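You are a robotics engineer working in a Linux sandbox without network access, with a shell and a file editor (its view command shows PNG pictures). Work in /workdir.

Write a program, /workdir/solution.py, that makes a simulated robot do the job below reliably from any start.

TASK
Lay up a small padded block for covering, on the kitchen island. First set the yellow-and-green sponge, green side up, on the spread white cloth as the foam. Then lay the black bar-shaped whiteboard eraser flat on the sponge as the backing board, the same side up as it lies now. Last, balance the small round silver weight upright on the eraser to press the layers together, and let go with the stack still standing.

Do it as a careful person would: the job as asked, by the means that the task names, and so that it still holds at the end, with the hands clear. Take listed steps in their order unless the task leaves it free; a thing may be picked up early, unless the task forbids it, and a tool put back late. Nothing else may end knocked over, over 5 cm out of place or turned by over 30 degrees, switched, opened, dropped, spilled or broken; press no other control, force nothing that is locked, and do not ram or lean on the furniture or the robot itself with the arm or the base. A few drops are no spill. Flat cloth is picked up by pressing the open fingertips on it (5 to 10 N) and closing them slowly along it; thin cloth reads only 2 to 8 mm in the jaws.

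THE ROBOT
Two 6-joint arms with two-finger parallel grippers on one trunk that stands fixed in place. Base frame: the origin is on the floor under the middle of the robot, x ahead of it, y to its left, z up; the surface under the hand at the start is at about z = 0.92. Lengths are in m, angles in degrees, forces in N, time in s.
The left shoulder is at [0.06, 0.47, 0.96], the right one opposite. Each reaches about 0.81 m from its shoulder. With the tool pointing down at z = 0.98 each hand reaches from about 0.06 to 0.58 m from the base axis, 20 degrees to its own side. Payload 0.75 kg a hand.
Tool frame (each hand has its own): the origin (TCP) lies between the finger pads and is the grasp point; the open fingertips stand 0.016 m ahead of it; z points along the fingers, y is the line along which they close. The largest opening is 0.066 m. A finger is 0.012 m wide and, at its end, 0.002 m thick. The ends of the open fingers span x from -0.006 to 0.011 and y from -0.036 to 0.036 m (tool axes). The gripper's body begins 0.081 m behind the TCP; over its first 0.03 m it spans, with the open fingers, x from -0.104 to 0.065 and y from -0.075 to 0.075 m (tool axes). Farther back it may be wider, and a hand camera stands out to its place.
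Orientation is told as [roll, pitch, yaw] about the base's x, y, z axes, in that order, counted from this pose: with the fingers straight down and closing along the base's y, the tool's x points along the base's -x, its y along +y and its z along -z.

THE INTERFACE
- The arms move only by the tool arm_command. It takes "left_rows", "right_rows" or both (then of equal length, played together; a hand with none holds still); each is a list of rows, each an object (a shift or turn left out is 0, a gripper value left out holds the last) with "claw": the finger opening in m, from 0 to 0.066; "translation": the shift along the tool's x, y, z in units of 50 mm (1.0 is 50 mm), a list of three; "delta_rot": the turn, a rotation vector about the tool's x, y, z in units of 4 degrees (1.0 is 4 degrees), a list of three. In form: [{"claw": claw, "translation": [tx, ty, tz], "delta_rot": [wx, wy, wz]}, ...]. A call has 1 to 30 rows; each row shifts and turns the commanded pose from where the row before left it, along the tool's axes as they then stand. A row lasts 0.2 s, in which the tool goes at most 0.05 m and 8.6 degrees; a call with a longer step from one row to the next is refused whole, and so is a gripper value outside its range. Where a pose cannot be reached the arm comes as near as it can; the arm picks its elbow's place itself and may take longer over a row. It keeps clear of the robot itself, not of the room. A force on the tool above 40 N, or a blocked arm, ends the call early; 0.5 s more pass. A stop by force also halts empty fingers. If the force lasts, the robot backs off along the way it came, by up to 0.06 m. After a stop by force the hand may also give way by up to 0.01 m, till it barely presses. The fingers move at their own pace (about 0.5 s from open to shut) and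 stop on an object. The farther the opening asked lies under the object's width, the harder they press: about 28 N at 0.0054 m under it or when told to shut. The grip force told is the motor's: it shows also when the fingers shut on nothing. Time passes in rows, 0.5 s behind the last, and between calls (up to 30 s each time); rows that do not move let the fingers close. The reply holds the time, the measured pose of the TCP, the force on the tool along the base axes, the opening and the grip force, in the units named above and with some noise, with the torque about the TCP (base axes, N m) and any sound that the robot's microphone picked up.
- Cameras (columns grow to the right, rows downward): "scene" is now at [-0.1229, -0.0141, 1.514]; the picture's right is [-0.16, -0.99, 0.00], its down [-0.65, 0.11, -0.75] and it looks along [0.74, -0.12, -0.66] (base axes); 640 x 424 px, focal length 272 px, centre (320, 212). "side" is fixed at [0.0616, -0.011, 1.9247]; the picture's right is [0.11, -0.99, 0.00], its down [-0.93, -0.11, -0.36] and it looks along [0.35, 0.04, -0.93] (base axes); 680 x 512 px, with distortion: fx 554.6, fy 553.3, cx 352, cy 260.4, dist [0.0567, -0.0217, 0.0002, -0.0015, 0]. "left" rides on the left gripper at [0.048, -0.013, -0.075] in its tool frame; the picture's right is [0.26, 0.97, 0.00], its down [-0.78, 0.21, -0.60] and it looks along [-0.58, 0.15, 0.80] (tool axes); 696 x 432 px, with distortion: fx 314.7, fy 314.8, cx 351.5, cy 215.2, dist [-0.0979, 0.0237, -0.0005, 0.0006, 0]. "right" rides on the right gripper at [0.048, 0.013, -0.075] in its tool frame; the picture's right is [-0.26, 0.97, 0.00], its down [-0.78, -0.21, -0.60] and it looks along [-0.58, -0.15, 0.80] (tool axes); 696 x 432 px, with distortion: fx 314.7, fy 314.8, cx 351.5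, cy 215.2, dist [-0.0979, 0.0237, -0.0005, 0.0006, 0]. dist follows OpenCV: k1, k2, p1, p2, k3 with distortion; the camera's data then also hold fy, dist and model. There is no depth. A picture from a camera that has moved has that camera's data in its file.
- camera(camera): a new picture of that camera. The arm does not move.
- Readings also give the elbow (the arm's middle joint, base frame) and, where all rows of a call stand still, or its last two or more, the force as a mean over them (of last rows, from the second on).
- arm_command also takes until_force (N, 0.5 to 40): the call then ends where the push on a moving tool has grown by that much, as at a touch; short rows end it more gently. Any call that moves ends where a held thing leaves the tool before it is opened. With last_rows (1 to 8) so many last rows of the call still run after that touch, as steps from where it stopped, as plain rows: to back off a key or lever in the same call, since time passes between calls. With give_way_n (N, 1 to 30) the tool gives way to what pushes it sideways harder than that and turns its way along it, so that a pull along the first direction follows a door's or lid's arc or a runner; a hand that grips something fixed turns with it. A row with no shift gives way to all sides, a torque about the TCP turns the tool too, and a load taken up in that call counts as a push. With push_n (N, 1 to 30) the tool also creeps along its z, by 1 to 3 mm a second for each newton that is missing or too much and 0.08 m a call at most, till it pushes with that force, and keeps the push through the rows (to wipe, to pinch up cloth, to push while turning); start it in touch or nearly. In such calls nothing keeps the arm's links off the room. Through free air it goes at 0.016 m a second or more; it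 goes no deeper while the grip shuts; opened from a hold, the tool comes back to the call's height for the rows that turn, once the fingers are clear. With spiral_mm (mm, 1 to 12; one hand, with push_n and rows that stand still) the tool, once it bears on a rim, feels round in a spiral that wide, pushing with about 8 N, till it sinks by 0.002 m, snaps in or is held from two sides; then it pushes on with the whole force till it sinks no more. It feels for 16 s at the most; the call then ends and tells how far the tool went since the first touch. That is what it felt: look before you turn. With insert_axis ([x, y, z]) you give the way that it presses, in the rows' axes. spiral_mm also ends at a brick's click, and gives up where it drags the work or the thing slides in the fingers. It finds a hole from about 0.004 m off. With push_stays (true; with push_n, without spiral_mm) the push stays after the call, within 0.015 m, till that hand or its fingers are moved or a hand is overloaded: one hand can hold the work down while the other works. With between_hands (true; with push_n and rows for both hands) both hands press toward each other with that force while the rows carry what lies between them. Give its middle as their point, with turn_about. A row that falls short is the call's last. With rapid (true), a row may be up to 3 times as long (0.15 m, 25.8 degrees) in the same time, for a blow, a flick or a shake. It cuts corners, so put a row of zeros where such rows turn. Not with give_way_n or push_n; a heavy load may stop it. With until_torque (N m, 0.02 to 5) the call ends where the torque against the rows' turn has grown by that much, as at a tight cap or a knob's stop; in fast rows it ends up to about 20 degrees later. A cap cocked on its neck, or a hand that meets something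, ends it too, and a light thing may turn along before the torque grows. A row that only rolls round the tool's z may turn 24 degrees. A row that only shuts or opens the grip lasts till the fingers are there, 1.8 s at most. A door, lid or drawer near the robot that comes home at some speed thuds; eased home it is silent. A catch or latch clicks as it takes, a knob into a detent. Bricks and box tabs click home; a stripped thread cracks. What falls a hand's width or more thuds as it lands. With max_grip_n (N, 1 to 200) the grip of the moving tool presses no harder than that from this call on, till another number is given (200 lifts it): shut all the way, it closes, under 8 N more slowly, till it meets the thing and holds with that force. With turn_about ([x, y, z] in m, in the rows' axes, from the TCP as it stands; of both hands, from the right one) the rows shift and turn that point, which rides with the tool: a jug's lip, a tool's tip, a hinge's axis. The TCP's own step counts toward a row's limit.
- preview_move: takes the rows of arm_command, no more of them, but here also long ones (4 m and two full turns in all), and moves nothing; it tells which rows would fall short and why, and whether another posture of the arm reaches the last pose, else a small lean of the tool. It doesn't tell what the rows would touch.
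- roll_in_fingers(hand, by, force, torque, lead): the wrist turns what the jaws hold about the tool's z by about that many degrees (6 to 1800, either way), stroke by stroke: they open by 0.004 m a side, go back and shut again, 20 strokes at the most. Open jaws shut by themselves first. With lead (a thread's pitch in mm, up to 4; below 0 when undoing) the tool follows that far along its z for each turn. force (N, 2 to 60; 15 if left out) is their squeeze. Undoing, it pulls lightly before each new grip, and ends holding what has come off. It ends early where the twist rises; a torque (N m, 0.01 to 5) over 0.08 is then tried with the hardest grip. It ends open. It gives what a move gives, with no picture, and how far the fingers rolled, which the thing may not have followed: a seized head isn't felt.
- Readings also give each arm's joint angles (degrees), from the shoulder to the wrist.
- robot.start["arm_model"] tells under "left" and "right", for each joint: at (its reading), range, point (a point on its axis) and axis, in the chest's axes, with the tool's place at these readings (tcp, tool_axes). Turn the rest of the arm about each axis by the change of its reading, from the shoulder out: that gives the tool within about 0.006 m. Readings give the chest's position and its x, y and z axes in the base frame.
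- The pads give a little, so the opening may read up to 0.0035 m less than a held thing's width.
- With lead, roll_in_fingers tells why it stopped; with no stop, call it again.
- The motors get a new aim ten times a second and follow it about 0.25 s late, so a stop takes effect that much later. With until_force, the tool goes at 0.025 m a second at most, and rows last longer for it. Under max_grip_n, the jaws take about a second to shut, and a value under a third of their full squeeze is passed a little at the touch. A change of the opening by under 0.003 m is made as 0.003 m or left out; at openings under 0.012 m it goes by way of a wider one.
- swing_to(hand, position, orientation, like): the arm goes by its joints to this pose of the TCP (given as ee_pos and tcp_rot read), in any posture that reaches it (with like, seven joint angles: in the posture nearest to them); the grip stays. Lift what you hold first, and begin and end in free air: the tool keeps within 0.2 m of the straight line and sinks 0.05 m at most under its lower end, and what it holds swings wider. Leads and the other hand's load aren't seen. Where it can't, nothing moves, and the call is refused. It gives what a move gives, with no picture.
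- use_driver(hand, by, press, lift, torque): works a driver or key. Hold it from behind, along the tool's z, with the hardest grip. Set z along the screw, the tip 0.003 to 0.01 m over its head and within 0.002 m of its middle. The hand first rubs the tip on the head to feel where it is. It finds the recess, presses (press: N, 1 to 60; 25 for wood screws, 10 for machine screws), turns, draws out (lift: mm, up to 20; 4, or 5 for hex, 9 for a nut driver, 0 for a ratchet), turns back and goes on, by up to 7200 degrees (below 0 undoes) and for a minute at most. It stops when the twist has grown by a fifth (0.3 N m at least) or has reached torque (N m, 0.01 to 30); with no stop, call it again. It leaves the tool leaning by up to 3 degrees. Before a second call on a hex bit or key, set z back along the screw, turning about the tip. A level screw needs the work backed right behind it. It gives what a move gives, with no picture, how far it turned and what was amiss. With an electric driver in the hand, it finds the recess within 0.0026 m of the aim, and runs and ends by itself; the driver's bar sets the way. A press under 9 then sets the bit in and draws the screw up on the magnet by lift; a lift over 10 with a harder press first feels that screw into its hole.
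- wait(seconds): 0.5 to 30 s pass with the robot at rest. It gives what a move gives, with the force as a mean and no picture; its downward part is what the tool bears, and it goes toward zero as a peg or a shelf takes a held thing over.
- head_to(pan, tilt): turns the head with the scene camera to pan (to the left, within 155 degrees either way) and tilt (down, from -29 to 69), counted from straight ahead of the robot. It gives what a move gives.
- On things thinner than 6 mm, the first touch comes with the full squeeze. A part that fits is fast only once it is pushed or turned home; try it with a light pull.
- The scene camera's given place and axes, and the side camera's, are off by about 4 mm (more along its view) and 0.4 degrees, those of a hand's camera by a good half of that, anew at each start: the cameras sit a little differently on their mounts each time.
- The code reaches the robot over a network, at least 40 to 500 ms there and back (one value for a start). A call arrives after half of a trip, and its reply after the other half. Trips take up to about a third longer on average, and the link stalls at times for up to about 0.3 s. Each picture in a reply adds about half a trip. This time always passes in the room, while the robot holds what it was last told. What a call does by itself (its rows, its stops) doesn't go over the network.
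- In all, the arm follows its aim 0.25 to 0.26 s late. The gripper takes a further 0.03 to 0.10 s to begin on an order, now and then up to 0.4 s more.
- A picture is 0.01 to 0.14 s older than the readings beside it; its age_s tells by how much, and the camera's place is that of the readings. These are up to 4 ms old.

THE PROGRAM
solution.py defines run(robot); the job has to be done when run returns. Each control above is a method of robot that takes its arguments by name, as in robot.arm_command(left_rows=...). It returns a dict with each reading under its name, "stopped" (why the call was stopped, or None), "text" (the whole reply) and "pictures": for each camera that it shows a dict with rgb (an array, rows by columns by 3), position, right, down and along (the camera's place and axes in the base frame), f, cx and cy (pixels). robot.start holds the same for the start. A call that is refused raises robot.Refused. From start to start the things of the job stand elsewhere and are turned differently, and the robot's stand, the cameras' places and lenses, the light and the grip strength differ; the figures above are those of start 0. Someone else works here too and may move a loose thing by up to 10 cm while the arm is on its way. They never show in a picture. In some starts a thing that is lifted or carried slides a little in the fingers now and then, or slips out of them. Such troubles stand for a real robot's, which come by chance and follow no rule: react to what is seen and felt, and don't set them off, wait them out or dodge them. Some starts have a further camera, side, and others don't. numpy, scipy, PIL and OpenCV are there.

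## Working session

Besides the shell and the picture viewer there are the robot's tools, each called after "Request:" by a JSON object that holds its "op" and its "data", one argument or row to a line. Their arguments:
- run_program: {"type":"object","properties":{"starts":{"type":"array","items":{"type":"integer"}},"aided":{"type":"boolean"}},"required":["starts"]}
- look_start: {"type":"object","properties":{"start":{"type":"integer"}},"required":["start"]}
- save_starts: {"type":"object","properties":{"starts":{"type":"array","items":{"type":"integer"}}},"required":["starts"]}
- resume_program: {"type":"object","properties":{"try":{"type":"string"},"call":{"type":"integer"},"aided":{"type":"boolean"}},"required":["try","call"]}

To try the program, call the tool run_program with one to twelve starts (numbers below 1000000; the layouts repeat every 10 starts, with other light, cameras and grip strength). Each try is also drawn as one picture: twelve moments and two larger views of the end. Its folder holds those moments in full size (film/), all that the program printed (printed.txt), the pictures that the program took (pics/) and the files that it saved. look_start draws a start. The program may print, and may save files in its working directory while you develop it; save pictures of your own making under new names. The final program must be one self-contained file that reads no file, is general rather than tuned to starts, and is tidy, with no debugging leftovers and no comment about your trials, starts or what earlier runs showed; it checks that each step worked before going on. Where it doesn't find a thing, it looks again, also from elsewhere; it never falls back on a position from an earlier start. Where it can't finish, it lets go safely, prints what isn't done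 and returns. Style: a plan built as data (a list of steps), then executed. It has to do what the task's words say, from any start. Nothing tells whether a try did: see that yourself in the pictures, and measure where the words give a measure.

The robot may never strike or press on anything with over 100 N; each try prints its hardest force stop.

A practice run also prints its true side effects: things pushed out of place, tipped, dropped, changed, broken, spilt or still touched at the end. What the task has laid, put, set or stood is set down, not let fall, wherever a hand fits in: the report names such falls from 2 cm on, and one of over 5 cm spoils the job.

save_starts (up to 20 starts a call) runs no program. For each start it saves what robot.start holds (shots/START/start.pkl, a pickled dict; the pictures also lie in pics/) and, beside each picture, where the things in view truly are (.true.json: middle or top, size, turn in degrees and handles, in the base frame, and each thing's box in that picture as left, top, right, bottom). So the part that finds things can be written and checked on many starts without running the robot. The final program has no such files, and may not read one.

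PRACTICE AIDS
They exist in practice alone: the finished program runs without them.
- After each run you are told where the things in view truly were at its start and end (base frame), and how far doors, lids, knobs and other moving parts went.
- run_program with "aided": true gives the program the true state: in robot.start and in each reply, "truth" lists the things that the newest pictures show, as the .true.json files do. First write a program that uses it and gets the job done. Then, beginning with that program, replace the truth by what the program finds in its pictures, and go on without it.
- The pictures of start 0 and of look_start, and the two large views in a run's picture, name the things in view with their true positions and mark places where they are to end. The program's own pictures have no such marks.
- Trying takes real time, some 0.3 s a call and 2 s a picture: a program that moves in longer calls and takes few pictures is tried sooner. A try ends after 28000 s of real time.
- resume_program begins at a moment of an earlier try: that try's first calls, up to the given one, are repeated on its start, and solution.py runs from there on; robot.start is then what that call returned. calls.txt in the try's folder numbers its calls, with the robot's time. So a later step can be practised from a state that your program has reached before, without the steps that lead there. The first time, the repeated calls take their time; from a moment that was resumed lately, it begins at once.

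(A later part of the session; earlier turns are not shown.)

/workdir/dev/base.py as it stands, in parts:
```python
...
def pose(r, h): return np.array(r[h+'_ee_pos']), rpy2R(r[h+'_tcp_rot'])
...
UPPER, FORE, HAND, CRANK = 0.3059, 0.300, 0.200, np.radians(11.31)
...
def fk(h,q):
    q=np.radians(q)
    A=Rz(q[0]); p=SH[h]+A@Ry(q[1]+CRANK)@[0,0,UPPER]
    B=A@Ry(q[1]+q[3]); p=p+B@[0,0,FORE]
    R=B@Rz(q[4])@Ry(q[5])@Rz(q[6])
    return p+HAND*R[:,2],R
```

```bash
cd /workdir; cat > dev/t2.py <<'E'
import sys; sys.path.insert(0,'/workdir/dev')
from base import *
from scipy.optimize import least_squares
np.set_printoptions(precision=2,suppress=True,linewidth=200)
D=[]
for s in (2,14):
    log=pickle.load(open(f'/workdir/runs/004_start{s}/log.pkl','rb'))
    prev=None
    for h,k,q,r in log:
        m=np.array(r[h+'_joint angles'])*([1,1,1,1,1,1,1] if h=='right' else [-1,1,1,1,-1,1,-1])
        if k=='rows': D.append((h,q,prev,m,pose(r,h)[0]))
        prev=m
Q=np.array([d[1] for d in D]);P=np.array([d[2] for d in D]);M=np.array([d[3] for d in D])
def feats(q):
    a=np.radians(q)
    return np.sin(a[:,1]+CRANK),np.sin(a[:,1]+a[:,3]),np.sin(a[:,1]+a[:,3]+a[:,5])
u,f,t=feats(M)
one=np.ones_like(u)
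pred=np.zeros_like(M)
for j,F in [(0,[one]),(1,[one,0.3*u+0.3*f+0.2*t]),(3,[one,t]),(4,[one]),(5,[one,t]),(6,[one])]:
    F=np.array(F).T;n=F.shape[1]
    def mod(x): return np.clip(P[:,j],Q[:,j]+F@x[:n],Q[:,j]+F@x[n:])
    x0=np.zeros(2*n);x0[0]=-0.2;x0[n]=0.3+(j==1)*2
    s=least_squares(lambda x:mod(x)-M[:,j],x0,loss='soft_l1',f_scale=0.3)
    print(j,s.x,np.std(s.fun)); pred[:,j]=mod(s.x)
E=np.array([(fk(d[0],p)[0]-fk(d[0],d[3])[0]) for d,p in zip(D,pred)])*1000
az=np.radians(Q[:,0]); E2=np.stack([E[:,0]*np.cos(az)+E[:,1]*np.sin(az),-E[:,0]*np.sin(az)+E[:,1]*np.cos(az),E[:,2]],1)
print('rad,tan,z',E2.mean(0),E2.std(0),np.abs(E2).max(0))
for lo,hi in [(75,100),(48,62),(33,47),(15,30)]:
    k=(Q[:,3]>lo)&(Q[:,3]<hi); print(lo,E2[k].mean(0),E2[k].std(0), (M-pred)[k].std(0))
F=np.array([fk(d[0],d[3])[0]-d[4] for d in D])*1000; print(F.mean(0),F.std(0))
E
python3 dev/t2.py
```

```text
0 [-0.12  0.15] 0.07402078817355533
1 [-0.56  2.02  1.08  2.75] 0.2211976680684054
3 [-0.02  0.1   0.75 -0.66] 0.44832689053650804
4 [-0.2   0.12] 0.13935431217617922
5 [-0.21  0.11  0.2   0.2 ] 0.3042682469000893
6 [-0.15  0.17] 0.15611099866798736
rad,tan,z [ 0.05 -0.    0.27] [0.69 0.67 3.03] [ 2.24  1.8  20.83]
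75 [ 0.12 -0.08 -0.22] [0.55 0.62 0.66] [0.07 0.09 0.   0.1  0.11 0.14 0.15]
48 [-0.15  0.03  0.19] [0.58 0.58 1.36] [0.08 0.14 0.   0.17 0.12 0.18 0.16]
33 [0.13 0.09 0.47] [0.66 0.68 2.17] [0.08 0.15 0.   0.38 0.15 0.29 0.13]
15 [ 0.09 -0.04  0.66] [0.87 0.76 5.41] [0.07 0.37 0.   0.77 0.16 0.46 0.18]
[ 0.28  0.04 -0.48] [0.23 0.36 0.39]
```

```bash
cd /workdir; cat > dev/core.py <<'E'
import copy

import cv2
import numpy as np
from scipy.optimize import least_squares
from scipy.spatial.transform import Rotation

# ---------------------------------------------------------------- the robot
SHOULDER = {"left": np.array([0.06, 0.47, 0.96]), "right": np.array([0.06, -0.47, 0.96])}
UPPER_ARM, FOREARM, HAND = 0.3059, 0.300, 0.200
POINTING_DOWN = np.diag([-1.0, 1.0, -1.0])
WIDE_OPEN = 0.066
UP = np.array([0.0, 0.0, 1.0])


def rot_x(a):
    c, s = np.cos(a), np.sin(a)
    return np.array([[1, 0, 0], [0, c, -s], [0, s, c]])


def rot_y(a):
    c, s = np.cos(a), np.sin(a)
    return np.array([[c, 0, s], [0, 1, 0], [-s, 0, c]])


def rot_z(a):
    c, s = np.cos(a), np.sin(a)
    return np.array([[c, -s, 0], [s, c, 0], [0, 0, 1]])


def turn_of(vector):
    return Rotation.from_rotvec(vector).as_matrix()


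def vector_of(turn):
    return Rotation.from_matrix(turn).as_rotvec()


def inverse_kinematics(side, pos, rot):
    """Waist, upper arm's lean, elbow's bend and the three wrist angles; None beyond reach."""
    wrist = pos - HAND * rot[:, 2] - SHOULDER[side]
    cos_bend = (wrist @ wrist - UPPER_ARM ** 2 - FOREARM ** 2) / (2 * UPPER_ARM * FOREARM)
    if abs(cos_bend) > 1:
        return None
    waist, bend = np.arctan2(wrist[1], wrist[0]), np.arccos(cos_bend)
    lean = np.arctan2(np.hypot(*wrist[:2]), wrist[2]) - np.arctan2(
        FOREARM * np.sin(bend), UPPER_ARM + FOREARM * cos_bend)
    m = (rot_z(waist) @ rot_y(lean + bend)).T @ rot
    return np.array([waist, lean, bend, np.arctan2(m[1, 2], m[0, 2]), np.arccos(m[2, 2]),
                     np.arctan2(m[2, 1], -m[2, 0])])


def forward_kinematics(side, q):
    upper = rot_z(q[0]) @ rot_y(q[1])
    fore = upper @ rot_y(q[2])
    rot = fore @ rot_z(q[3]) @ rot_y(q[4]) @ rot_z(q[5])
    return SHOULDER[side] + UPPER_ARM * upper[:, 2] + FOREARM * fore[:, 2] + HAND * rot[:, 2], rot


def joint_lag(q, slack):
    """How far each joint rests off its command: slack is 0 after a forward move, 1 after a backward one."""
    tool = np.sin(q[1] + q[2] + q[4])
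    lever = UPPER_ARM * np.sin(q[1]) + FOREARM * np.sin(q[1] + q[2]) + HAND * tool
    low = np.array([-0.12, 2.0 * lever - 0.56, 0.0, -0.16, 0.1 * tool - 0.2, -0.16])
    high = np.array([0.14, 2.75 * lever + 1.08, 0.75 - 0.5 * tool, 0.14, 0.2 * tool + 0.2, 0.16])
    return np.radians(low + slack * (high - low))


class Arm:
    def __init__(self, robot, side):
        self.robot, self.side = robot, side
        self.slack = np.full(6, 0.5)
        self.claw = WIDE_OPEN
        self.read(robot.start)

    def read(self, reply):
        self.reply = reply
        angles = reply[self.side + "_tcp_rot"]
        self.read_pos = np.array(reply[self.side + "_ee_pos"])
        self.read_rot = Rotation.from_euler("xyz", angles, degrees=True).as_matrix() @ POINTING_DOWN
        self.gap = reply[self.side + "_finger_gap"]
        self.q = inverse_kinematics(self.side, self.read_pos, self.read_rot)

    def follow(self, path):
        """Lead the joints along the path, commanding ahead of their sag and friction."""
        q, slack = self.q, self.slack
        pos, rot = forward_kinematics(self.side, q - joint_lag(q, slack))
        rows = []
        for ahead in path:
            slack = np.clip(slack - (ahead - q) / np.radians(0.08), 0, 1)
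            q = ahead
            to_pos, to_rot = forward_kinematics(self.side, q - joint_lag(q, slack))
            shift, turn = to_pos - pos, vector_of(rot.T @ to_rot)
            parts = int(max(np.linalg.norm(shift) / 0.048, np.degrees(np.linalg.norm(turn)) / 8.4)) + 1
            for _ in range(parts):
                rows.append({"translation": (rot.T @ shift / parts / 0.05).tolist(),
                             "delta_rot": (np.degrees(turn) / parts / 4).tolist()})
                rot = rot @ turn_of(turn / parts)
            pos = to_pos
        self.slack = slack
        rows.append({})
        for first in range(0, len(rows), 30):
            self.read(self.robot.arm_command(**{self.side + "_rows": rows[first:first + 30]}))
            if self.reply["stopped"]:
                print('STOPPED', self.reply["stopped"])
                return False
        return True

    def line(self, pos, rot, step=0.01):
        goal = inverse_kinematics(self.side, pos, rot)
        start, end = self.read_pos - HAND * self.read_rot[:, 2], pos - HAND * rot[:, 2]
        count = int(max(np.linalg.norm(end - start) / step, np.abs(goal - self.q).max() / (3.5 * step))) + 1
        path = []
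        for t in np.arange(1, count + 1) / count:
            turn = forward_kinematics(self.side, self.q + t * (goal - self.q))[1]
            path.append(inverse_kinematics(self.side, start + t * (end - start) + HAND * turn[:, 2], turn))
        return self.follow(path)

    def set_claw(self, width):
        self.claw = width
        self.read(self.robot.arm_command(**{self.side + "_rows": [{"claw": width}, {}]}))
E
cat dev/core.py > solution.py; cat >> solution.py <<'E'

import pickle
def run(robot):
    log=[]
    np.set_printoptions(precision=1,suppress=True)
    T={t['name']:t for t in robot.start['truth']}
    arms={h:Arm(robot,h) for h in SHOULDER}
    def park(a):
        s=1 if a.side=='left' else -1
        a.line(np.array([0.27,0.62*s,1.13]),rot_z(0.6*s)@POINTING_DOWN,0.03)
    for a in arms.values(): park(a)
    r=robot.head_to(pan=0,tilt=42)
    c=robot.camera(camera='scene'); log.append(dict(tag='scene',pic=c['pictures']['scene']))
    T.update({t['name']:t for t in c['truth']})
    def go(a,p,R,tag,n=2,step=0.02):
        for i in range(n):
            a.line(p,R,step)
            print(tag,np.degrees(a.q),(a.read_pos-p)*1000,np.degrees(vector_of(a.read_rot@R.T)))
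            if np.abs(a.read_pos-p).max()<0.0012: break
    def snap(a,tag):
        c=robot.camera(camera=a.side)
        log.append(dict(tag=tag,pic=c['pictures'][a.side],pos=a.read_pos,rot=a.read_rot,gap=a.gap,side=a.side))
    def best(a,p,rel):
        az=np.arctan2(*(p-SHOULDER[a.side])[1::-1])
        for tilt in range(0,60,3):
            R=rot_z(az)@rot_y(-np.radians(tilt))@rot_z(np.radians(rel))@POINTING_DOWN
            q=inverse_kinematics(a.side,p,R)
            if q is not None and q[2]>np.radians(22): return R,tilt
    for name in ['sponge','whiteboard eraser','napkin weight','dish cloth']:
        c=np.array(T[name]['centre'])
        a=min(arms.values(),key=lambda a:np.linalg.norm(c-SHOULDER[a.side]))
        for rel in ([0,160] if name!='dish cloth' else [160]):
            R,tilt=best(a,c+[0,0,0.05],rel)
            if name=='dish cloth':
                az=np.arctan2(*(c-SHOULDER[a.side])[1::-1]); R=rot_z(az)@rot_y(-np.radians(33))@rot_z(np.radians(168))@POINTING_DOWN
            hi=c-R[:,2]*0.07+[0,0,0.05]; lo=c-R[:,2]*0.03+[0,0,0.03]
            if name=='dish cloth': lo=c+[0,0,0.05]
            go(a,hi,R,name,1,0.03); snap(a,name)
            go(a,lo,R,name,3,0.008); snap(a,name)
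            if name=='dish cloth':
                for w in (0.04,0.025,0.0,0.066):
                    a.set_claw(w); snap(a,'claw')
            go(a,hi,R,name,1,0.03)
        park(a)
    pickle.dump((log,T),open('log.pkl','wb'))
E
```

```text
(no output)
```

Request:
{"op": "run_program", "data": {
  "starts": [0,2,4,9],
  "aided": true
}}

```text
start 0: the program ran to its end; ended at 140 s after 64 calls; force stops 0; side effects: none; picture: runs/005_start0/film.png
truly, at the start (base frame, m): sponge middle [0.491, -0.319, 0.936]; dish cloth middle [0.523, -0.132, 0.923], its own corners [[0.41, -0.043, 0.924], [0.431, -0.239, 0.923], [0.629, -0.218, 0.923], [0.607, -0.022, 0.923]], 100% lying open; whiteboard eraser middle [0.37, -0.307, 0.933], turned -72.0 degrees; napkin weight middle [0.588, 0.063, 0.933], turned -139.0 degrees; squeezed lime wedge middle [0.537, -0.57, 0.952], turned -90.0 degrees; squeezed lime wedge middle [0.567, -0.63, 0.952], turned -40.0 degrees; butcher block board middle [0.497, -0.695, 0.932], turned -90.0 degrees; squeezed lime wedge middle [0.537, -0.69, 0.952], turned 10.0 degrees
truly, at the end (base frame, m): sponge middle [0.491, -0.319, 0.936]; dish cloth middle [0.523, -0.132, 0.923], its own corners [[0.41, -0.043, 0.924], [0.431, -0.239, 0.923], [0.629, -0.218, 0.923], [0.607, -0.022, 0.923]], 100% lying open; whiteboard eraser middle [0.37, -0.307, 0.933], turned -72.0 degrees; napkin weight middle [0.588, 0.063, 0.933], turned -139.0 degrees; butcher block board middle [0.497, -0.695, 0.932], turned -90.0 degrees; squeezed lime wedge middle [0.537, -0.57, 0.952], turned -90.0 degrees; squeezed lime wedge middle [0.537, -0.69, 0.952], turned 10.0 degrees; squeezed lime wedge middle [0.567, -0.63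, 0.952], turned -40.0 degrees
19.3 31.2 63.8 -0.3 85.2  0. ] [ 0.2 -1.1 -0.2] [-0.3  0.1 -0. ]
sponge [19.4 31.1 52.4  0.1 96.4  0.1] [-0.8  1.1 -0.6] [ 0.1  0.  -0. ]
sponge [  19.1   31.2   51.9   -0.1   96.5 -160.4] [ 1.9 -1.9  1.3] [-0.  -0.4  0.1]
sponge [  19.7   30.6   64.7    0.2   84.5 -159.9] [-2.5  2.6 -0.8] [ 0.2 -0.1  0.2]
sponge [  19.2   31.    63.9   -0.    85.3 -159.8] [-0.5 -1.2  0.3] [-0.1  0.2 -0.3]
sponge [  19.3   31.3   52.1   -0.2   96.7 -160.2] [ 0.2 -0.4  0.5] [-0.2 -0.1  0.2]
whiteboard eraser [26.9 10.  82.2  0.2 88.1 -0.4] [ 3.4 -2.9 -3.4] [ 0.   0.4 -0.4]
whiteboard eraser [27.9 10.9 91.9 -0.  77.   0. ] [0.3 1.3 0.9] [ 0.1 -0.2  0.2]
whiteboard eraser [27.6 10.9 92.3 -0.  76.9 -0. ] [-0.3 -1.2 -1.2] [-0.   0.1 -0.1]
whiteboard eraser [27.6 11.  92.   0.1 77.2  0.1] [ 0.2 -0.5  0.3] [ 0.   0.1 -0.2]
whiteboard eraser [28.   9.3 82.4 -0.1 88.4  0. ] [-1.8  0.6 -0.2] [-0.1  0.   0.3]
whiteboard eraser [  27.7    9.7   81.7    0.2   88.4 -160.2] [1.6 1.5 1.2] [ 0.3 -0.1  0.2]
whiteboard eraser [  27.6   10.6   92.4    0.2   76.8 -160.3] [-0.6 -0.9 -0.2] [ 0.2 -0.1  0.1]
whiteboard eraser [  27.9    9.4   82.4   -0.3   88.5 -159.9] [-1.  -0.9 -0.8] [-0.4  0.1  0.1]
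napkin weight [-37.3  46.1  36.7  -0.5  64.5  -0.1] [-0.9  2.9 -0.3] [-0.2  0.5  0.3]
napkin weight [-37.5  52.3  35.7  -0.3  58.9   0.8] [1.  0.1 1.7] [ 0.  -0.1 -0.5]
napkin weight [-37.6  52.1  36.7  -0.1  57.7   0.2] [ 1.4 -0.5 -0.9] [-0.3 -0.4 -0.1]
napkin weight [-37.7  52.2  36.2   0.5  59.1  -0.6] [-0.5  1.3 -1.4] [0.4 0.3 0.4]
napkin weight [-37.7  46.7  36.2  -0.2  64.4  -0.1] [-1.1 -1.4 -2.5] [-0.1  0.3 -0. ]
napkin weight [ -37.5   46.5   35.3    0.    65.  -159.9] [1.  1.6 4.2] [-0.  -0.2  0.1]
napkin weight [ -37.7   52.7   35.1   -0.1   59.4 -160. ] [ 0.4 -1.6  1. ] [ 0.   0.1 -0.1]
napkin weight [ -37.6   51.7   37.8   -0.2   57.4 -159.9] [-1.3  0.  -3.8] [-0.2  0.  -0.1]
napkin weight [ -37.6   51.9   36.    -0.1   59.1 -159.9] [-0.4  0.7  3.7] [-0.  0. -0.]
napkin weight [ -37.5   46.    37.3    0.1   63.  -159.9] [ 1.2  0.7 -0.6] [-0.3 -0.7  0. ]
dish cloth [  35.8   24.3   73.4   -0.2   49.3 -167.8] [-0.3 -4.4 -0.9] [-0.1 -0.  -0.5]
dish cloth [  36.3   34.3   69.2   -0.2   43.3 -168.1] [-0.6  1.4  1.7] [-0.1 -0.3  0.3]
dish cloth [  36.1   34.4   69.2    0.3   42.8 -168.2] [1.2 1.1 2.3] [ 0.5 -0.3  0. ]
dish cloth [  36.1   34.6   69.2   -0.4   43.8 -167.9] [-0.1 -1.6 -1.3] [-0.6  0.3 -0.1]
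dish cloth [  36.3   24.6   72.5   -0.    49.5 -167.7] [-0.6  0.9  2.9] [ 0.4 -0.3 -0.1]

start 2: the program ran to its end; ended at 121 s after 59 calls; force stops 0; side effects: none; picture: runs/005_start2/film.png
truly, at the start (base frame, m): sponge middle [0.692, -0.238, 0.936]; dish cloth middle [0.523, -0.082, 0.923], its own corners [[0.41, 0.007, 0.924], [0.431, -0.189, 0.923], [0.629, -0.168, 0.923], [0.607, 0.028, 0.923]], 100% lying open; whiteboard eraser middle [0.41, -0.315, 0.933], turned -113.0 degrees; napkin weight middle [0.685, 0.109, 0.933], turned -160.0 degrees
truly, at the end (base frame, m): sponge middle [0.692, -0.238, 0.936]; dish cloth middle [0.523, -0.082, 0.923], its own corners [[0.41, 0.007, 0.924], [0.431, -0.189, 0.923], [0.629, -0.168, 0.923], [0.607, 0.028, 0.923]], 100% lying open; whiteboard eraser middle [0.41, -0.315, 0.933], turned -113.0 degrees; napkin weight middle [0.736, 0.065, 0.933], turned -160.0 degrees; butcher block board middle [0.607, -0.645, 0.932], turned -90.0 degrees; squeezed lime wedge middle [0.647, -0.64, 0.952], turned 10.0 degrees; squeezed lime wedge middle [0.647, -0.52, 0.952], turned -90.0 degrees; squeezed lime wedge middle [0.677, -0.58, 0.952], turned -40.0 degrees
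truly, parts that move: faucet lever turns from 0 (shut) to 50 (open) degrees: 0 at the start, 0 to 0 on the way, 0 at the end
sponge [20.1 44.5 40.1  0.  59.7 -0. ] [-2.  -1.7  1.7] [-0.1  0.3 -0.1]
sponge [20.4 51.5 38.2 -0.2 54.2  0.3] [0.9 2.2 0.2] [-0.  -0.1 -0. ]
sponge [20.2 51.1 39.  -0.2 53.6  0.1] [0.9 0.6 0.9] [-0.  -0.4  0. ]
sponge [20.1 44.8 39.9  0.1 59.3 -0.1] [ 0.  -0.7  0.1] [0. 0. 0.]
sponge [  20.1   44.6   39.8   -0.1   59.7 -159.9] [-1.1 -1.4  1.9] [-0.1  0.1 -0.1]
sponge [  20.3   51.5   38.6    0.1   54.1 -159.9] [ 0.4  2.  -2. ] [0.  0.1 0.1]
sponge [  20.1   51.    39.1    0.    53.5 -160.2] [ 1.1 -0.7  0.5] [ 0.  -0.4  0.1]
sponge [  20.2   45.    39.9   -0.2   59.8 -159.5] [-1.5 -0.4 -3.1] [-0.2  0.7 -0.4]
whiteboard eraser [23.3 15.8 74.9  0.4 89.7 -0.3] [ 0.2 -3.  -2.1] [ 0.2  0.5 -0.3]
whiteboard eraser [24.  17.  84.2 -0.  78.7  0. ] [0.8 1.4 1.4] [ 0.  -0.1  0.1]
whiteboard eraser [24.  16.7 84.7 -0.3 78.4 -0. ] [-0.2 -0.3  0.3] [-0.2 -0.2  0.2]
whiteboard eraser [23.9 15.6 74.7  0.1 89.7  0.1] [-0.5  0.3 -0. ] [ 0.1  0.  -0.1]
whiteboard eraser [  23.7   15.7   74.3   -0.    89.9 -159.9] [ 1.  -1.3  1.5] [ 0.  -0.1 -0.3]
whiteboard eraser [  24.    17.    84.8    0.3   78.4 -160.5] [-0.9  1.3 -2.2] [0.2 0.3 0.5]
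whiteboard eraser [  23.9   16.6   84.7   -0.2   78.7 -159.8] [-0.6 -1.3  1.3] [-0.2 -0.1 -0.2]
whiteboard eraser [  23.8   17.2   84.6    0.1   78.1 -160.2] [ 1.6  0.5 -2.2] [ 0.1 -0.1  0.1]
whiteboard eraser [  23.9   15.5   74.4    0.2   90.2 -160.1] [-1.6 -0.3  2.1] [0.1 0.2 0.1]
napkin weight [-29.9  46.5  44.   -0.1  41.2   0.1] [2.  0.8 4.4] [-0.1 -0.2  0.1]
napkin weight [-29.9  55.2  38.4  -0.2  38.3   0.2] [ 0.1  0.3 -0.7] [-0.1 -0.1 -0.1]
napkin weight [-30.1  46.7  44.3   0.2  41.1  -0. ] [ 0.8 -0.9  0.6] [ 0.2  0.  -0. ]
napkin weight [ -29.9   46.3   45.1   -0.4   40.6 -159.8] [-0.1 -0.1 -0.1] [-0.2  0.2 -0. ]
napkin weight [ -30.1   54.8   39.     0.9   38.5 -160.8] [-1.4  1.7 -1.3] [0.4 0.1 0.4]
napkin weight [ -30.    55.6   37.5   -0.2   38.9 -159.8] [ 0.5 -1.  -0.1] [-0.   0.1 -0.1]
napkin weight [ -29.9   46.3   45.1   -0.1   40.2 -160.1] [1.7 1.  1.1] [-0.3 -0.3  0.2]
dish cloth [  39.8   31.    63.    -0.3   52.9 -167.7] [ 1.5 -1.6  2. ] [-0.  -0.1 -0.4]
dish cloth [  40.    40.8   58.7    0.1   47.6 -168.2] [-0.2  0.5  1.2] [-0.1  0.   0.2]
dish cloth [  39.8   31.1   62.9   -0.4   53.1 -167.6] [ 1.3 -1.8  1.3] [-0.2  0.  -0.4]

start 4: the program ran to its end; ended at 124 s after 61 calls; force stops 0; side effects: none; picture: runs/005_start4/film.png
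truly, at the start (base frame, m): sponge middle [0.645, -0.267, 0.936]; dish cloth middle [0.523, -0.082, 0.923], its own corners [[0.41, 0.007, 0.924], [0.431, -0.189, 0.923], [0.629, -0.168, 0.923], [0.607, 0.028, 0.923]], 100% lying open; whiteboard eraser middle [0.514, -0.249, 0.933], turned 118.0 degrees; napkin weight middle [0.669, 0.148, 0.933], turned 73.0 degrees; butcher block board middle [0.593, -0.645, 0.932], turned -90.0 degrees; squeezed lime wedge middle [0.633, -0.64, 0.952], turned 10.0 degrees
truly, at the end (base frame, m): sponge middle [0.645, -0.267, 0.936]; dish cloth middle [0.523, -0.082, 0.923], its own corners [[0.41, 0.007, 0.924], [0.431, -0.189, 0.923], [0.629, -0.168, 0.923], [0.607, 0.028, 0.923]], 100% lying open; whiteboard eraser middle [0.514, -0.249, 0.933], turned 118.0 degrees; napkin weight middle [0.574, 0.14, 0.933], turned 79.0 degrees; butcher block board middle [0.593, -0.645, 0.932], turned -90.0 degrees; squeezed lime wedge middle [0.633, -0.64, 0.952], turned 10.0 degrees; squeezed lime wedge middle [0.633, -0.52, 0.952], turned -90.0 degrees; squeezed lime wedge middle [0.663, -0.58, 0.952], turned -40.0 degrees
nge [18.8 49.8 24.3  0.4 85.2 -0. ] [-0.4 -2.4  1.7] [ 0.3  0.3 -0.2]
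sponge [19.1 51.4 32.9 -0.  74.6  0. ] [1.1 0.  0.3] [ 0.  -0.1 -0. ]
sponge [19.3 50.9 23.2 -0.2 85.4  0.2] [ 1.5  1.5 -3.9] [-0.3  0.4 -0.1]
sponge [  19.    48.6   26.5    0.3   83.5 -160. ] [-1.6 -0.9  1.5] [ 0.4 -0.2 -0.1]
sponge [  19.4   51.1   33.2   -0.3   74.6 -160.4] [-0.2  1.4  1.8] [-0.4 -0.3  0.5]
sponge [  19.1   51.    34.2   -0.    73.9 -159.8] [-0.1 -0.5 -3.3] [ 0.   0.1 -0.2]
sponge [  19.1   51.2   32.6    0.1   75.1 -160.1] [0.2 0.1 4. ] [ 0.1 -0.1  0.1]
sponge [  19.2   49.9   25.4   -0.2   84.3 -159.7] [ 0.2 -0.5 -5.7] [-0.2  0.5 -0.3]
whiteboard eraser [ 25.7  43.   33.9   0.1 103.1  -0.1] [-3.1 -3.4 -1.7] [ 0.   0.1 -0.2]
whiteboard eraser [26.  43.1 45.6 -0.1 91.5  0. ] [ 2.8  1.9 -3.1] [-0.2  0.1  0. ]
whiteboard eraser [26.1 42.4 46.3  0.  91.4  0.1] [ 0.5  1.2 -0.6] [-0.   0.1  0. ]
whiteboard eraser [26.  42.3 46.4 -0.  91.5 -0. ] [0.3 0.2 0.5] [-0.   0.1  0. ]
whiteboard eraser [ 25.8  43.9  31.3   0.3 104.3  -0.2] [-0.5 -1.   3.9] [ 0.5 -0.3  0. ]
whiteboard eraser [  26.    44.4   31.6   -0.3  104.2 -159.7] [ 0.  -0.8 -2. ] [-0.3  0.1 -0.4]
whiteboard eraser [  26.    42.4   46.3   -0.1   91.8 -160. ] [-0.3 -0.2 -0.3] [-0.3  0.4  0. ]
whiteboard eraser [  26.    43.7   31.7    0.3  103.9 -160.5] [-1.3  0.5  3.6] [ 0.6 -0.4  0.5]
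napkin weight [-27.6  45.6  40.7  -0.2  54.9   0. ] [-0.2  3.   0.1] [-0.   0.2  0.2]
napkin weight [-28.   53.4  36.1   0.3  51.3   0.1] [ 1.3 -1.7  4. ] [ 0.2 -0.3 -0.2]
napkin weight [-28.   53.5  36.7   0.2  50.7  -0.4] [ 1.5 -1.5 -0.7] [-0.1 -0.1  0.2]
napkin weight [-27.9  52.7  38.2  -0.   50.   -0.2] [-0.5  0.2 -0.9] [-0.2 -0.   0.1]
napkin weight [-27.7  45.5  40.7  -0.4  54.8   0.6] [-1.1  1.3  1.5] [-0.1  0.  -0.3]
napkin weight [ -27.8   46.3   39.7    0.1   55.1 -159.9] [ 1.2  0.  -1.5] [ 0.3  0.1 -0.1]
napkin weight [ -27.9   52.5   38.2    0.1   50.1 -160.2] [-0.6  0.9  1.1] [-0.1 -0.2  0.1]
napkin weight [ -27.9   46.1   39.9   -0.4   54.9 -159.8] [ 0.2 -1.6 -0. ] [-0.3  0.1 -0.2]
dish cloth [  39.8   31.    62.9    0.1   52.8 -168.1] [ 1.5 -0.3  2.8] [ 0.2 -0.2 -0.1]
dish cloth [  40.2   40.9   58.7   -0.2   47.6 -167.8] [-1.2  2.1  0.5] [-0.2  0.   0.2]
dish cloth [  40.    40.9   58.7    0.2   47.2 -168.2] [0.3 1.6 0.6] [ 0.1 -0.1  0.2]
dish cloth [  39.8   40.8   59.5    0.1   46.7 -168. ] [ 0.7 -1.4 -3. ] [ 0.   0.1 -0.2]
dish cloth [  40.3   31.1   63.4    0.2   52.7 -168.3] [-3.   2.4 -1.3] [-0.2  0.1  0.6]

start 9: the program ran to its end; ended at 135 s after 60 calls; force stops 0; side effects: none; picture: runs/005_start9/film.png
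truly, at the start (base frame, m): sponge middle [0.46, -0.014, 0.936]; dish cloth middle [0.573, 0.168, 0.923], its own corners [[0.46, 0.257, 0.924], [0.481, 0.061, 0.923], [0.679, 0.082, 0.923], [0.657, 0.278, 0.923]], 100% lying open; whiteboard eraser middle [0.333, -0.071, 0.933], turned 121.0 degrees; napkin weight middle [0.392, 0.202, 0.933], turned -61.0 degrees; squeezed lime wedge middle [0.481, -0.27, 0.952], turned -90.0 degrees; squeezed lime wedge middle [0.511, -0.33, 0.952], turned -40.0 degrees; butcher block board middle [0.441, -0.395, 0.932], turned -90.0 degrees; squeezed lime wedge middle [0.481, -0.39, 0.952], turned 10.0 degrees
truly, at the end (base frame, m): sponge middle [0.46, -0.014, 0.936]; dish cloth middle [0.573, 0.168, 0.923], its own corners [[0.46, 0.257, 0.924], [0.481, 0.061, 0.923], [0.679, 0.082, 0.923], [0.657, 0.278, 0.923]], 100% lying open; whiteboard eraser middle [0.333, -0.071, 0.933], turned 121.0 degrees; napkin weight middle [0.392, 0.202, 0.933], turned -61.0 degrees; butcher block board middle [0.441, -0.395, 0.932], turned -90.0 degrees; squeezed lime wedge middle [0.481, -0.39, 0.952], turned 10.0 degrees; squeezed lime wedge middle [0.511, -0.33, 0.952], turned -40.0 degrees; squeezed lime wedge middle [0.481, -0.27, 0.952], turned -90.0 degrees
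sponge [48.8 50.1 23.  -0.  88.9  0.1] [-1.5 -0.6  0. ] [-0.1  0.1 -0. ]
sponge [48.8 51.3 32.   0.1 78.6 -0.2] [0.5 1.6 1.5] [ 0.1 -0.1  0.3]
sponge [48.7 51.  33.3 -0.1 77.7  0.1] [ 0.7  0.3 -2.4] [-0.1 -0.1 -0.1]
sponge [48.7 50.6 33.2 -0.1 78.3  0.2] [-0.4 -1.1  1.4] [-0.1 -0.  -0.2]
sponge [48.6 51.2 20.8  0.4 90.1 -0.2] [0.4 0.1 1.3] [0.1 0.3 0.1]
sponge [  48.8   50.    23.1   -0.3   88.5 -159.9] [ 0.1 -0.4  1.8] [ 0.2 -0.5 -0.1]
sponge [  48.8   51.2   32.5    0.2   78.4 -160. ] [0.  1.2 0.2] [0.1 0.1 0. ]
sponge [  48.7   51.2   23.9   -0.1   88.1 -160.2] [  1.2   0.4 -15.2] [-1.1  0.7  0.1]
whiteboard eraser [55.4 37.  43.3  0.1 99.6 -0. ] [-0.9 -3.4  1.7] [ 0.1  0.  -0.1]
whiteboard eraser [55.8 37.2 54.7 -0.4 87.9  0.1] [0.9 1.8 0.5] [-0.1 -0.4  0.1]
whiteboard eraser [55.6 37.2 55.3  0.1 87.9 -0.1] [-0.2  0.  -2.7] [-0.3  0.3  0.1]
whiteboard eraser [55.5 36.7 55.4 -0.  87.8  0.1] [ 0.9 -1.2  1. ] [ 0.1 -0.1 -0.2]
whiteboard eraser [ 55.6  37.6  42.1  -0.1 100.    0. ] [ 0.  -0.5  2.7] [ 0.2 -0.3 -0. ]
whiteboard eraser [  55.9   38.4   42.3    0.1   99.9 -160. ] [-1.8  1.7 -4.5] [-0.4  0.4  0.3]
whiteboard eraser [  55.4   36.8   54.9    0.2   88.1 -160.5] [ 1.6 -0.7  3. ] [0.2 0.  0.2]
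whiteboard eraser [  55.7   36.8   55.9   -0.3   87.  -159.6] [ 0.4  0.1 -2.6] [ 0.  -0.4 -0.3]
whiteboard eraser [  55.7   36.8   55.4    0.1   87.8 -160.1] [-1.1  0.4  0.4] [0.1 0.1 0.2]
whiteboard eraser [  55.6   38.2   41.5    0.   100.3 -160. ] [0.9 0.3 1.1] [ 0.  0. -0.]
napkin weight [-38.8  24.   63.3  -0.1  92.7   0.1] [-1.9  1.8  0.7] [-0.1  0.1  0. ]
napkin weight [-39.1  25.2  73.    0.1  81.4   0.1] [ 0.8 -1.9  1. ] [-0.2 -0.4 -0.3]
napkin weight [-39.1  25.2  73.2   0.1  81.8   0. ] [-0.8 -0.4 -0. ] [ 0.2  0.1 -0.2]
napkin weight [-38.7  24.5  63.2  -0.1  92.5  -0.1] [ 0.   1.2 -2.8] [0.  0.2 0.3]
napkin weight [ -39.    24.8   61.8    0.1   93.5 -160. ] [ 0.3 -0.8  2.9] [ 0.1 -0.  -0.1]
napkin weight [ -38.8   24.9   73.5   -0.3   81.1 -160.2] [ 0.2 -0.7  0.8] [-0.6 -0.2  0.3]
napkin weight [ -39.1   24.7   63.1    0.3   92.7 -160.2] [-0.8  0.3 -3.7] [0.6 0.2 0. ]
dish cloth [ -30.6   29.    66.5   -0.3   51.9 -167.8] [-3.  -0.2 -1.3] [-0.   0.4 -0.2]
dish cloth [ -30.5   38.6   62.4    0.1   45.8 -168.1] [-0.4  0.5  0.7] [-0.1 -0.1  0.1]
dish cloth [ -30.7   28.9   66.     0.3   52.4 -167.8] [-2.5  0.5  2. ] [ 0.5  0.1 -0.3]
```

```bash
cd /workdir; cat > dev/mont.py <<'E'
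from PIL import Image
import numpy as np
def mont(ims,cols,path,scale=1.0):
    ims=[Image.fromarray(np.ascontiguousarray(a)) if isinstance(a,np.ndarray) else a for a in ims]
    w=max(a.width for a in ims);h=max(a.height for a in ims)
    W=Image.new('RGB',(w*cols,h*((len(ims)+cols-1)//cols)))
    for i,a in enumerate(ims): W.paste(a,((i%cols)*w,(i//cols)*h))
    if scale!=1: W=W.resize((int(W.width*scale),int(W.height*scale)),Image.LANCZOS)
    W.save(path)
E
python3 - <<'E'
import sys; sys.path.insert(0,'/workdir/dev')
from mont import *; import pickle
ims=[];im2=[]
for s in [0,2,4,9]:
    log,T=pickle.load(open(f'/workdir/runs/005_start{s}/log.pkl','rb'))
    ims+=[e['pic']['rgb'] for e in log if e['tag']=='napkin weight']
    if s in (0,9): im2+=[e['pic']['rgb'] for e in log if e['tag'] in('sponge','whiteboard eraser')]
mont(ims,4,'/workdir/pics/m0.png',0.65); mont(im2,4,'/workdir/pics/m1.png',0.65)
E
```

```text
(no output)
```

View /workdir/pics/m0.png

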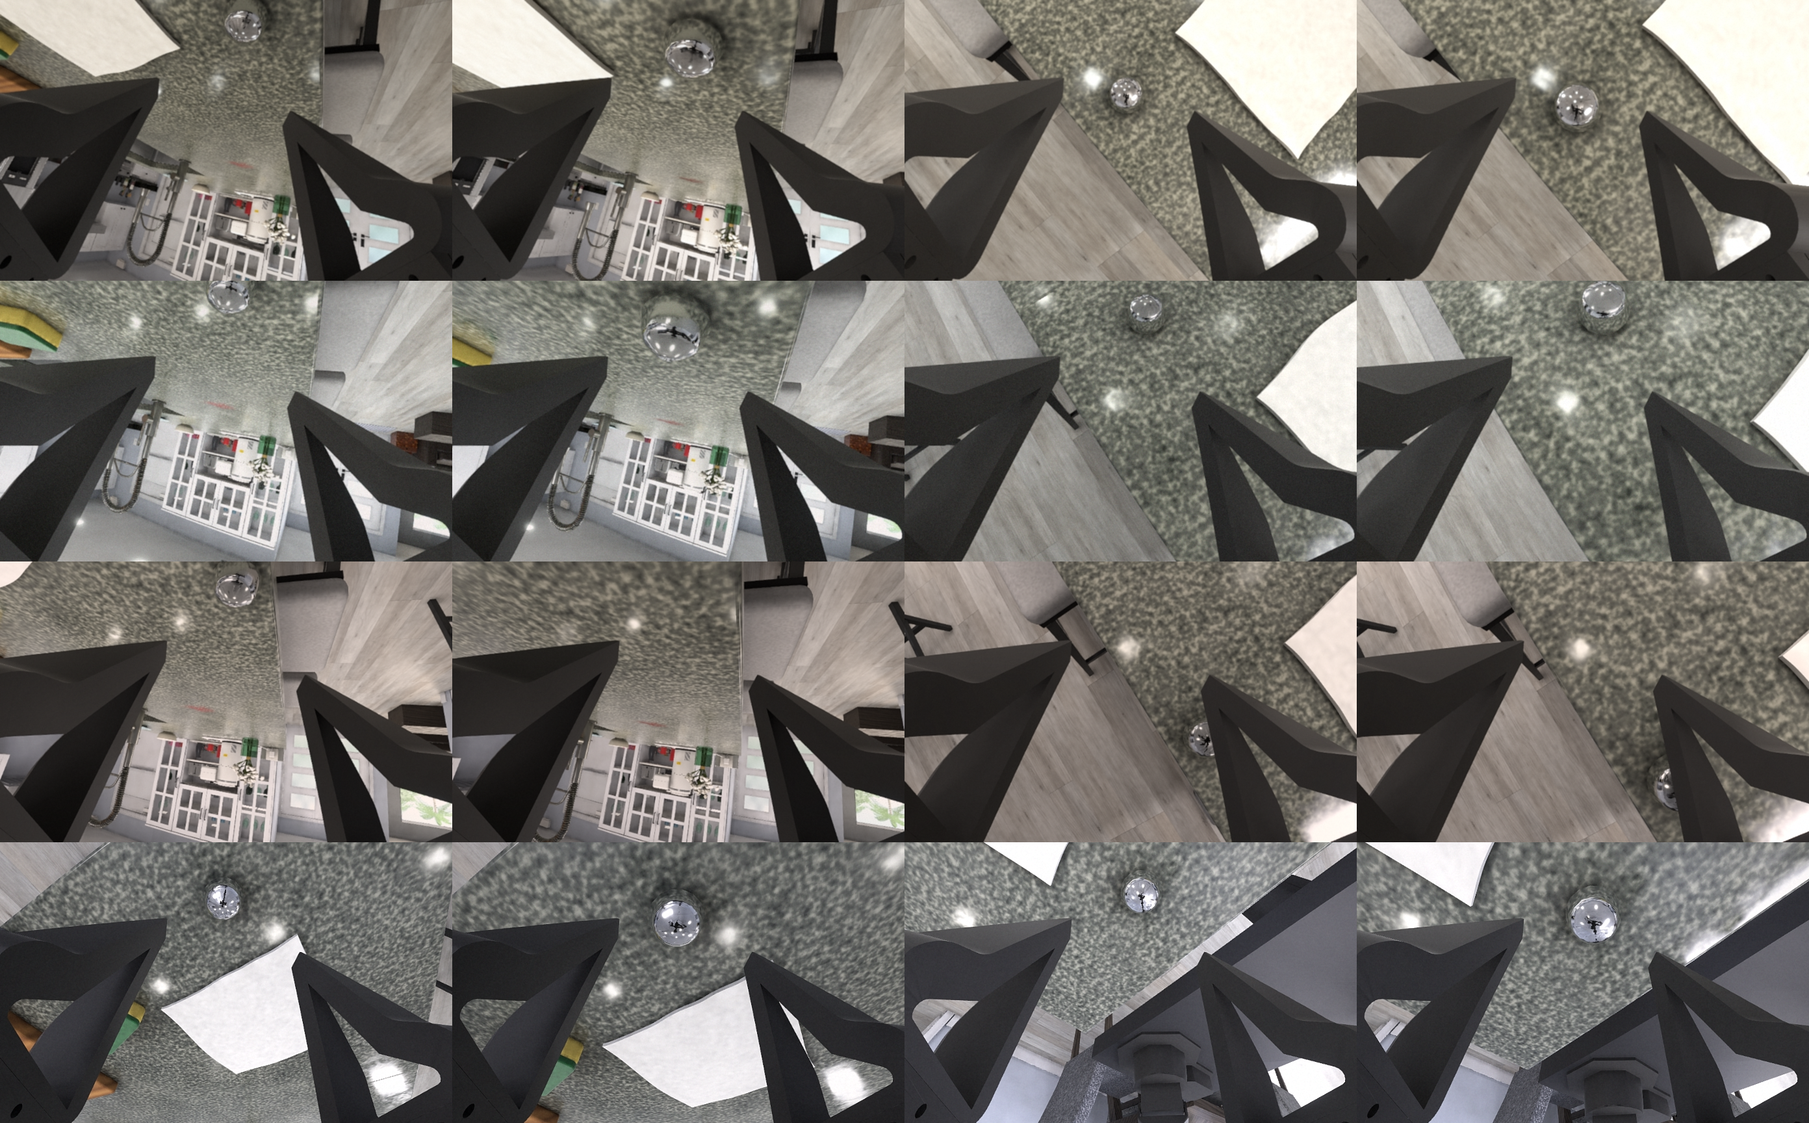

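View /workdir/pics/m1.png

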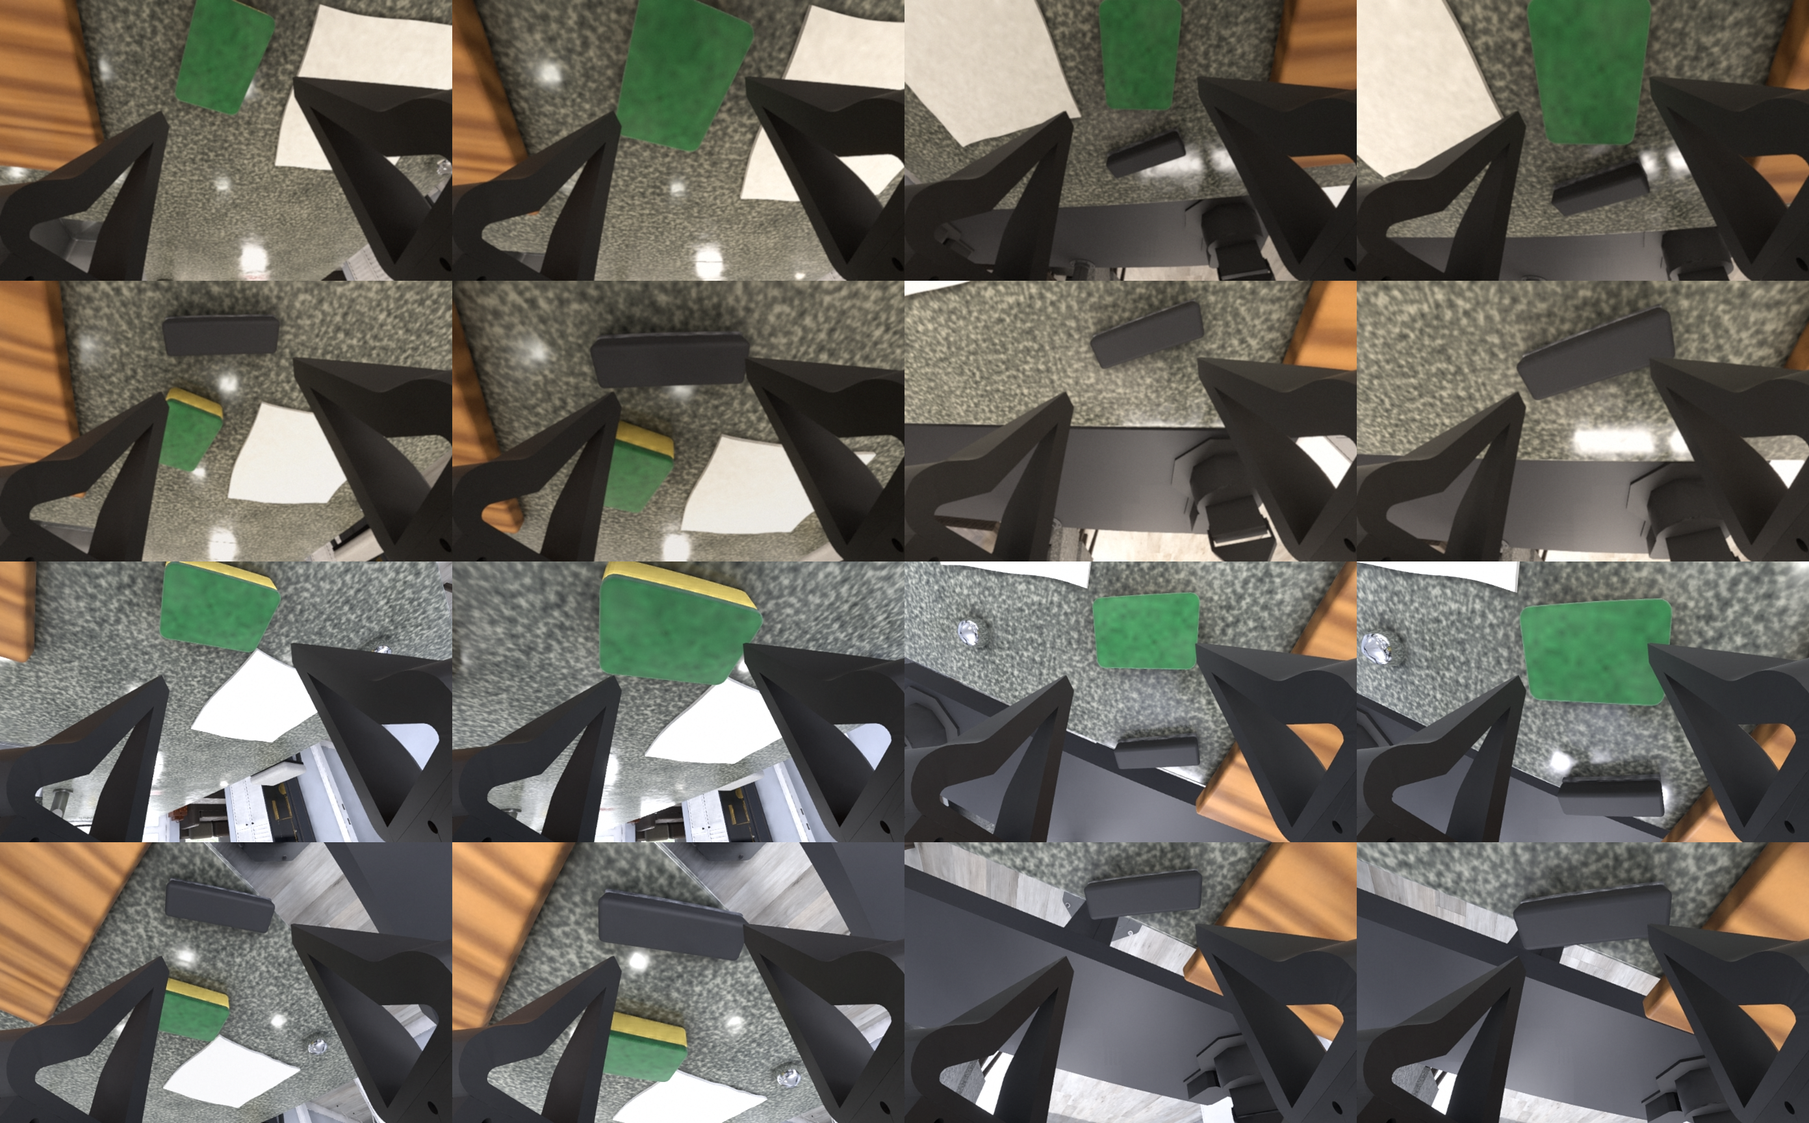

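```bash
cd /workdir; python3 - <<'E'
import sys; sys.path.insert(0,'/workdir/dev')
from mont import *; import pickle, cv2
def L(s): return pickle.load(open(f'/workdir/runs/005_start{s}/log.pkl','rb'))[0]
def W(s): return [e['pic']['rgb'] for e in L(s) if e['tag']=='napkin weight']
cr=[(W(0)[1],370,80),(W(0)[3],338,160),(W(2)[1],340,75),(W(2)[2],370,70),(W(9)[1],345,115),(W(9)[3],365,115),(W(4)[0],365,70),(W(9)[0],345,90)]
mont([cv2.resize(a[y-70:y+70,x-70:x+70],(420,420),interpolation=cv2.INTER_CUBIC) for a,x,y in cr],4,'/workdir/pics/m0.png')
ims=[e['pic']['rgb'] for e in L(4) if e['tag']=='claw']
print([e['gap'] for e in L(4) if e['tag']=='claw'])
mont([(255*(a/255.)**0.6).astype(np.uint8) for a in ims],2,'/workdir/pics/m1.png')
E
```

```text
[0.0399, 0.025, 0.0, 0.0659]
```

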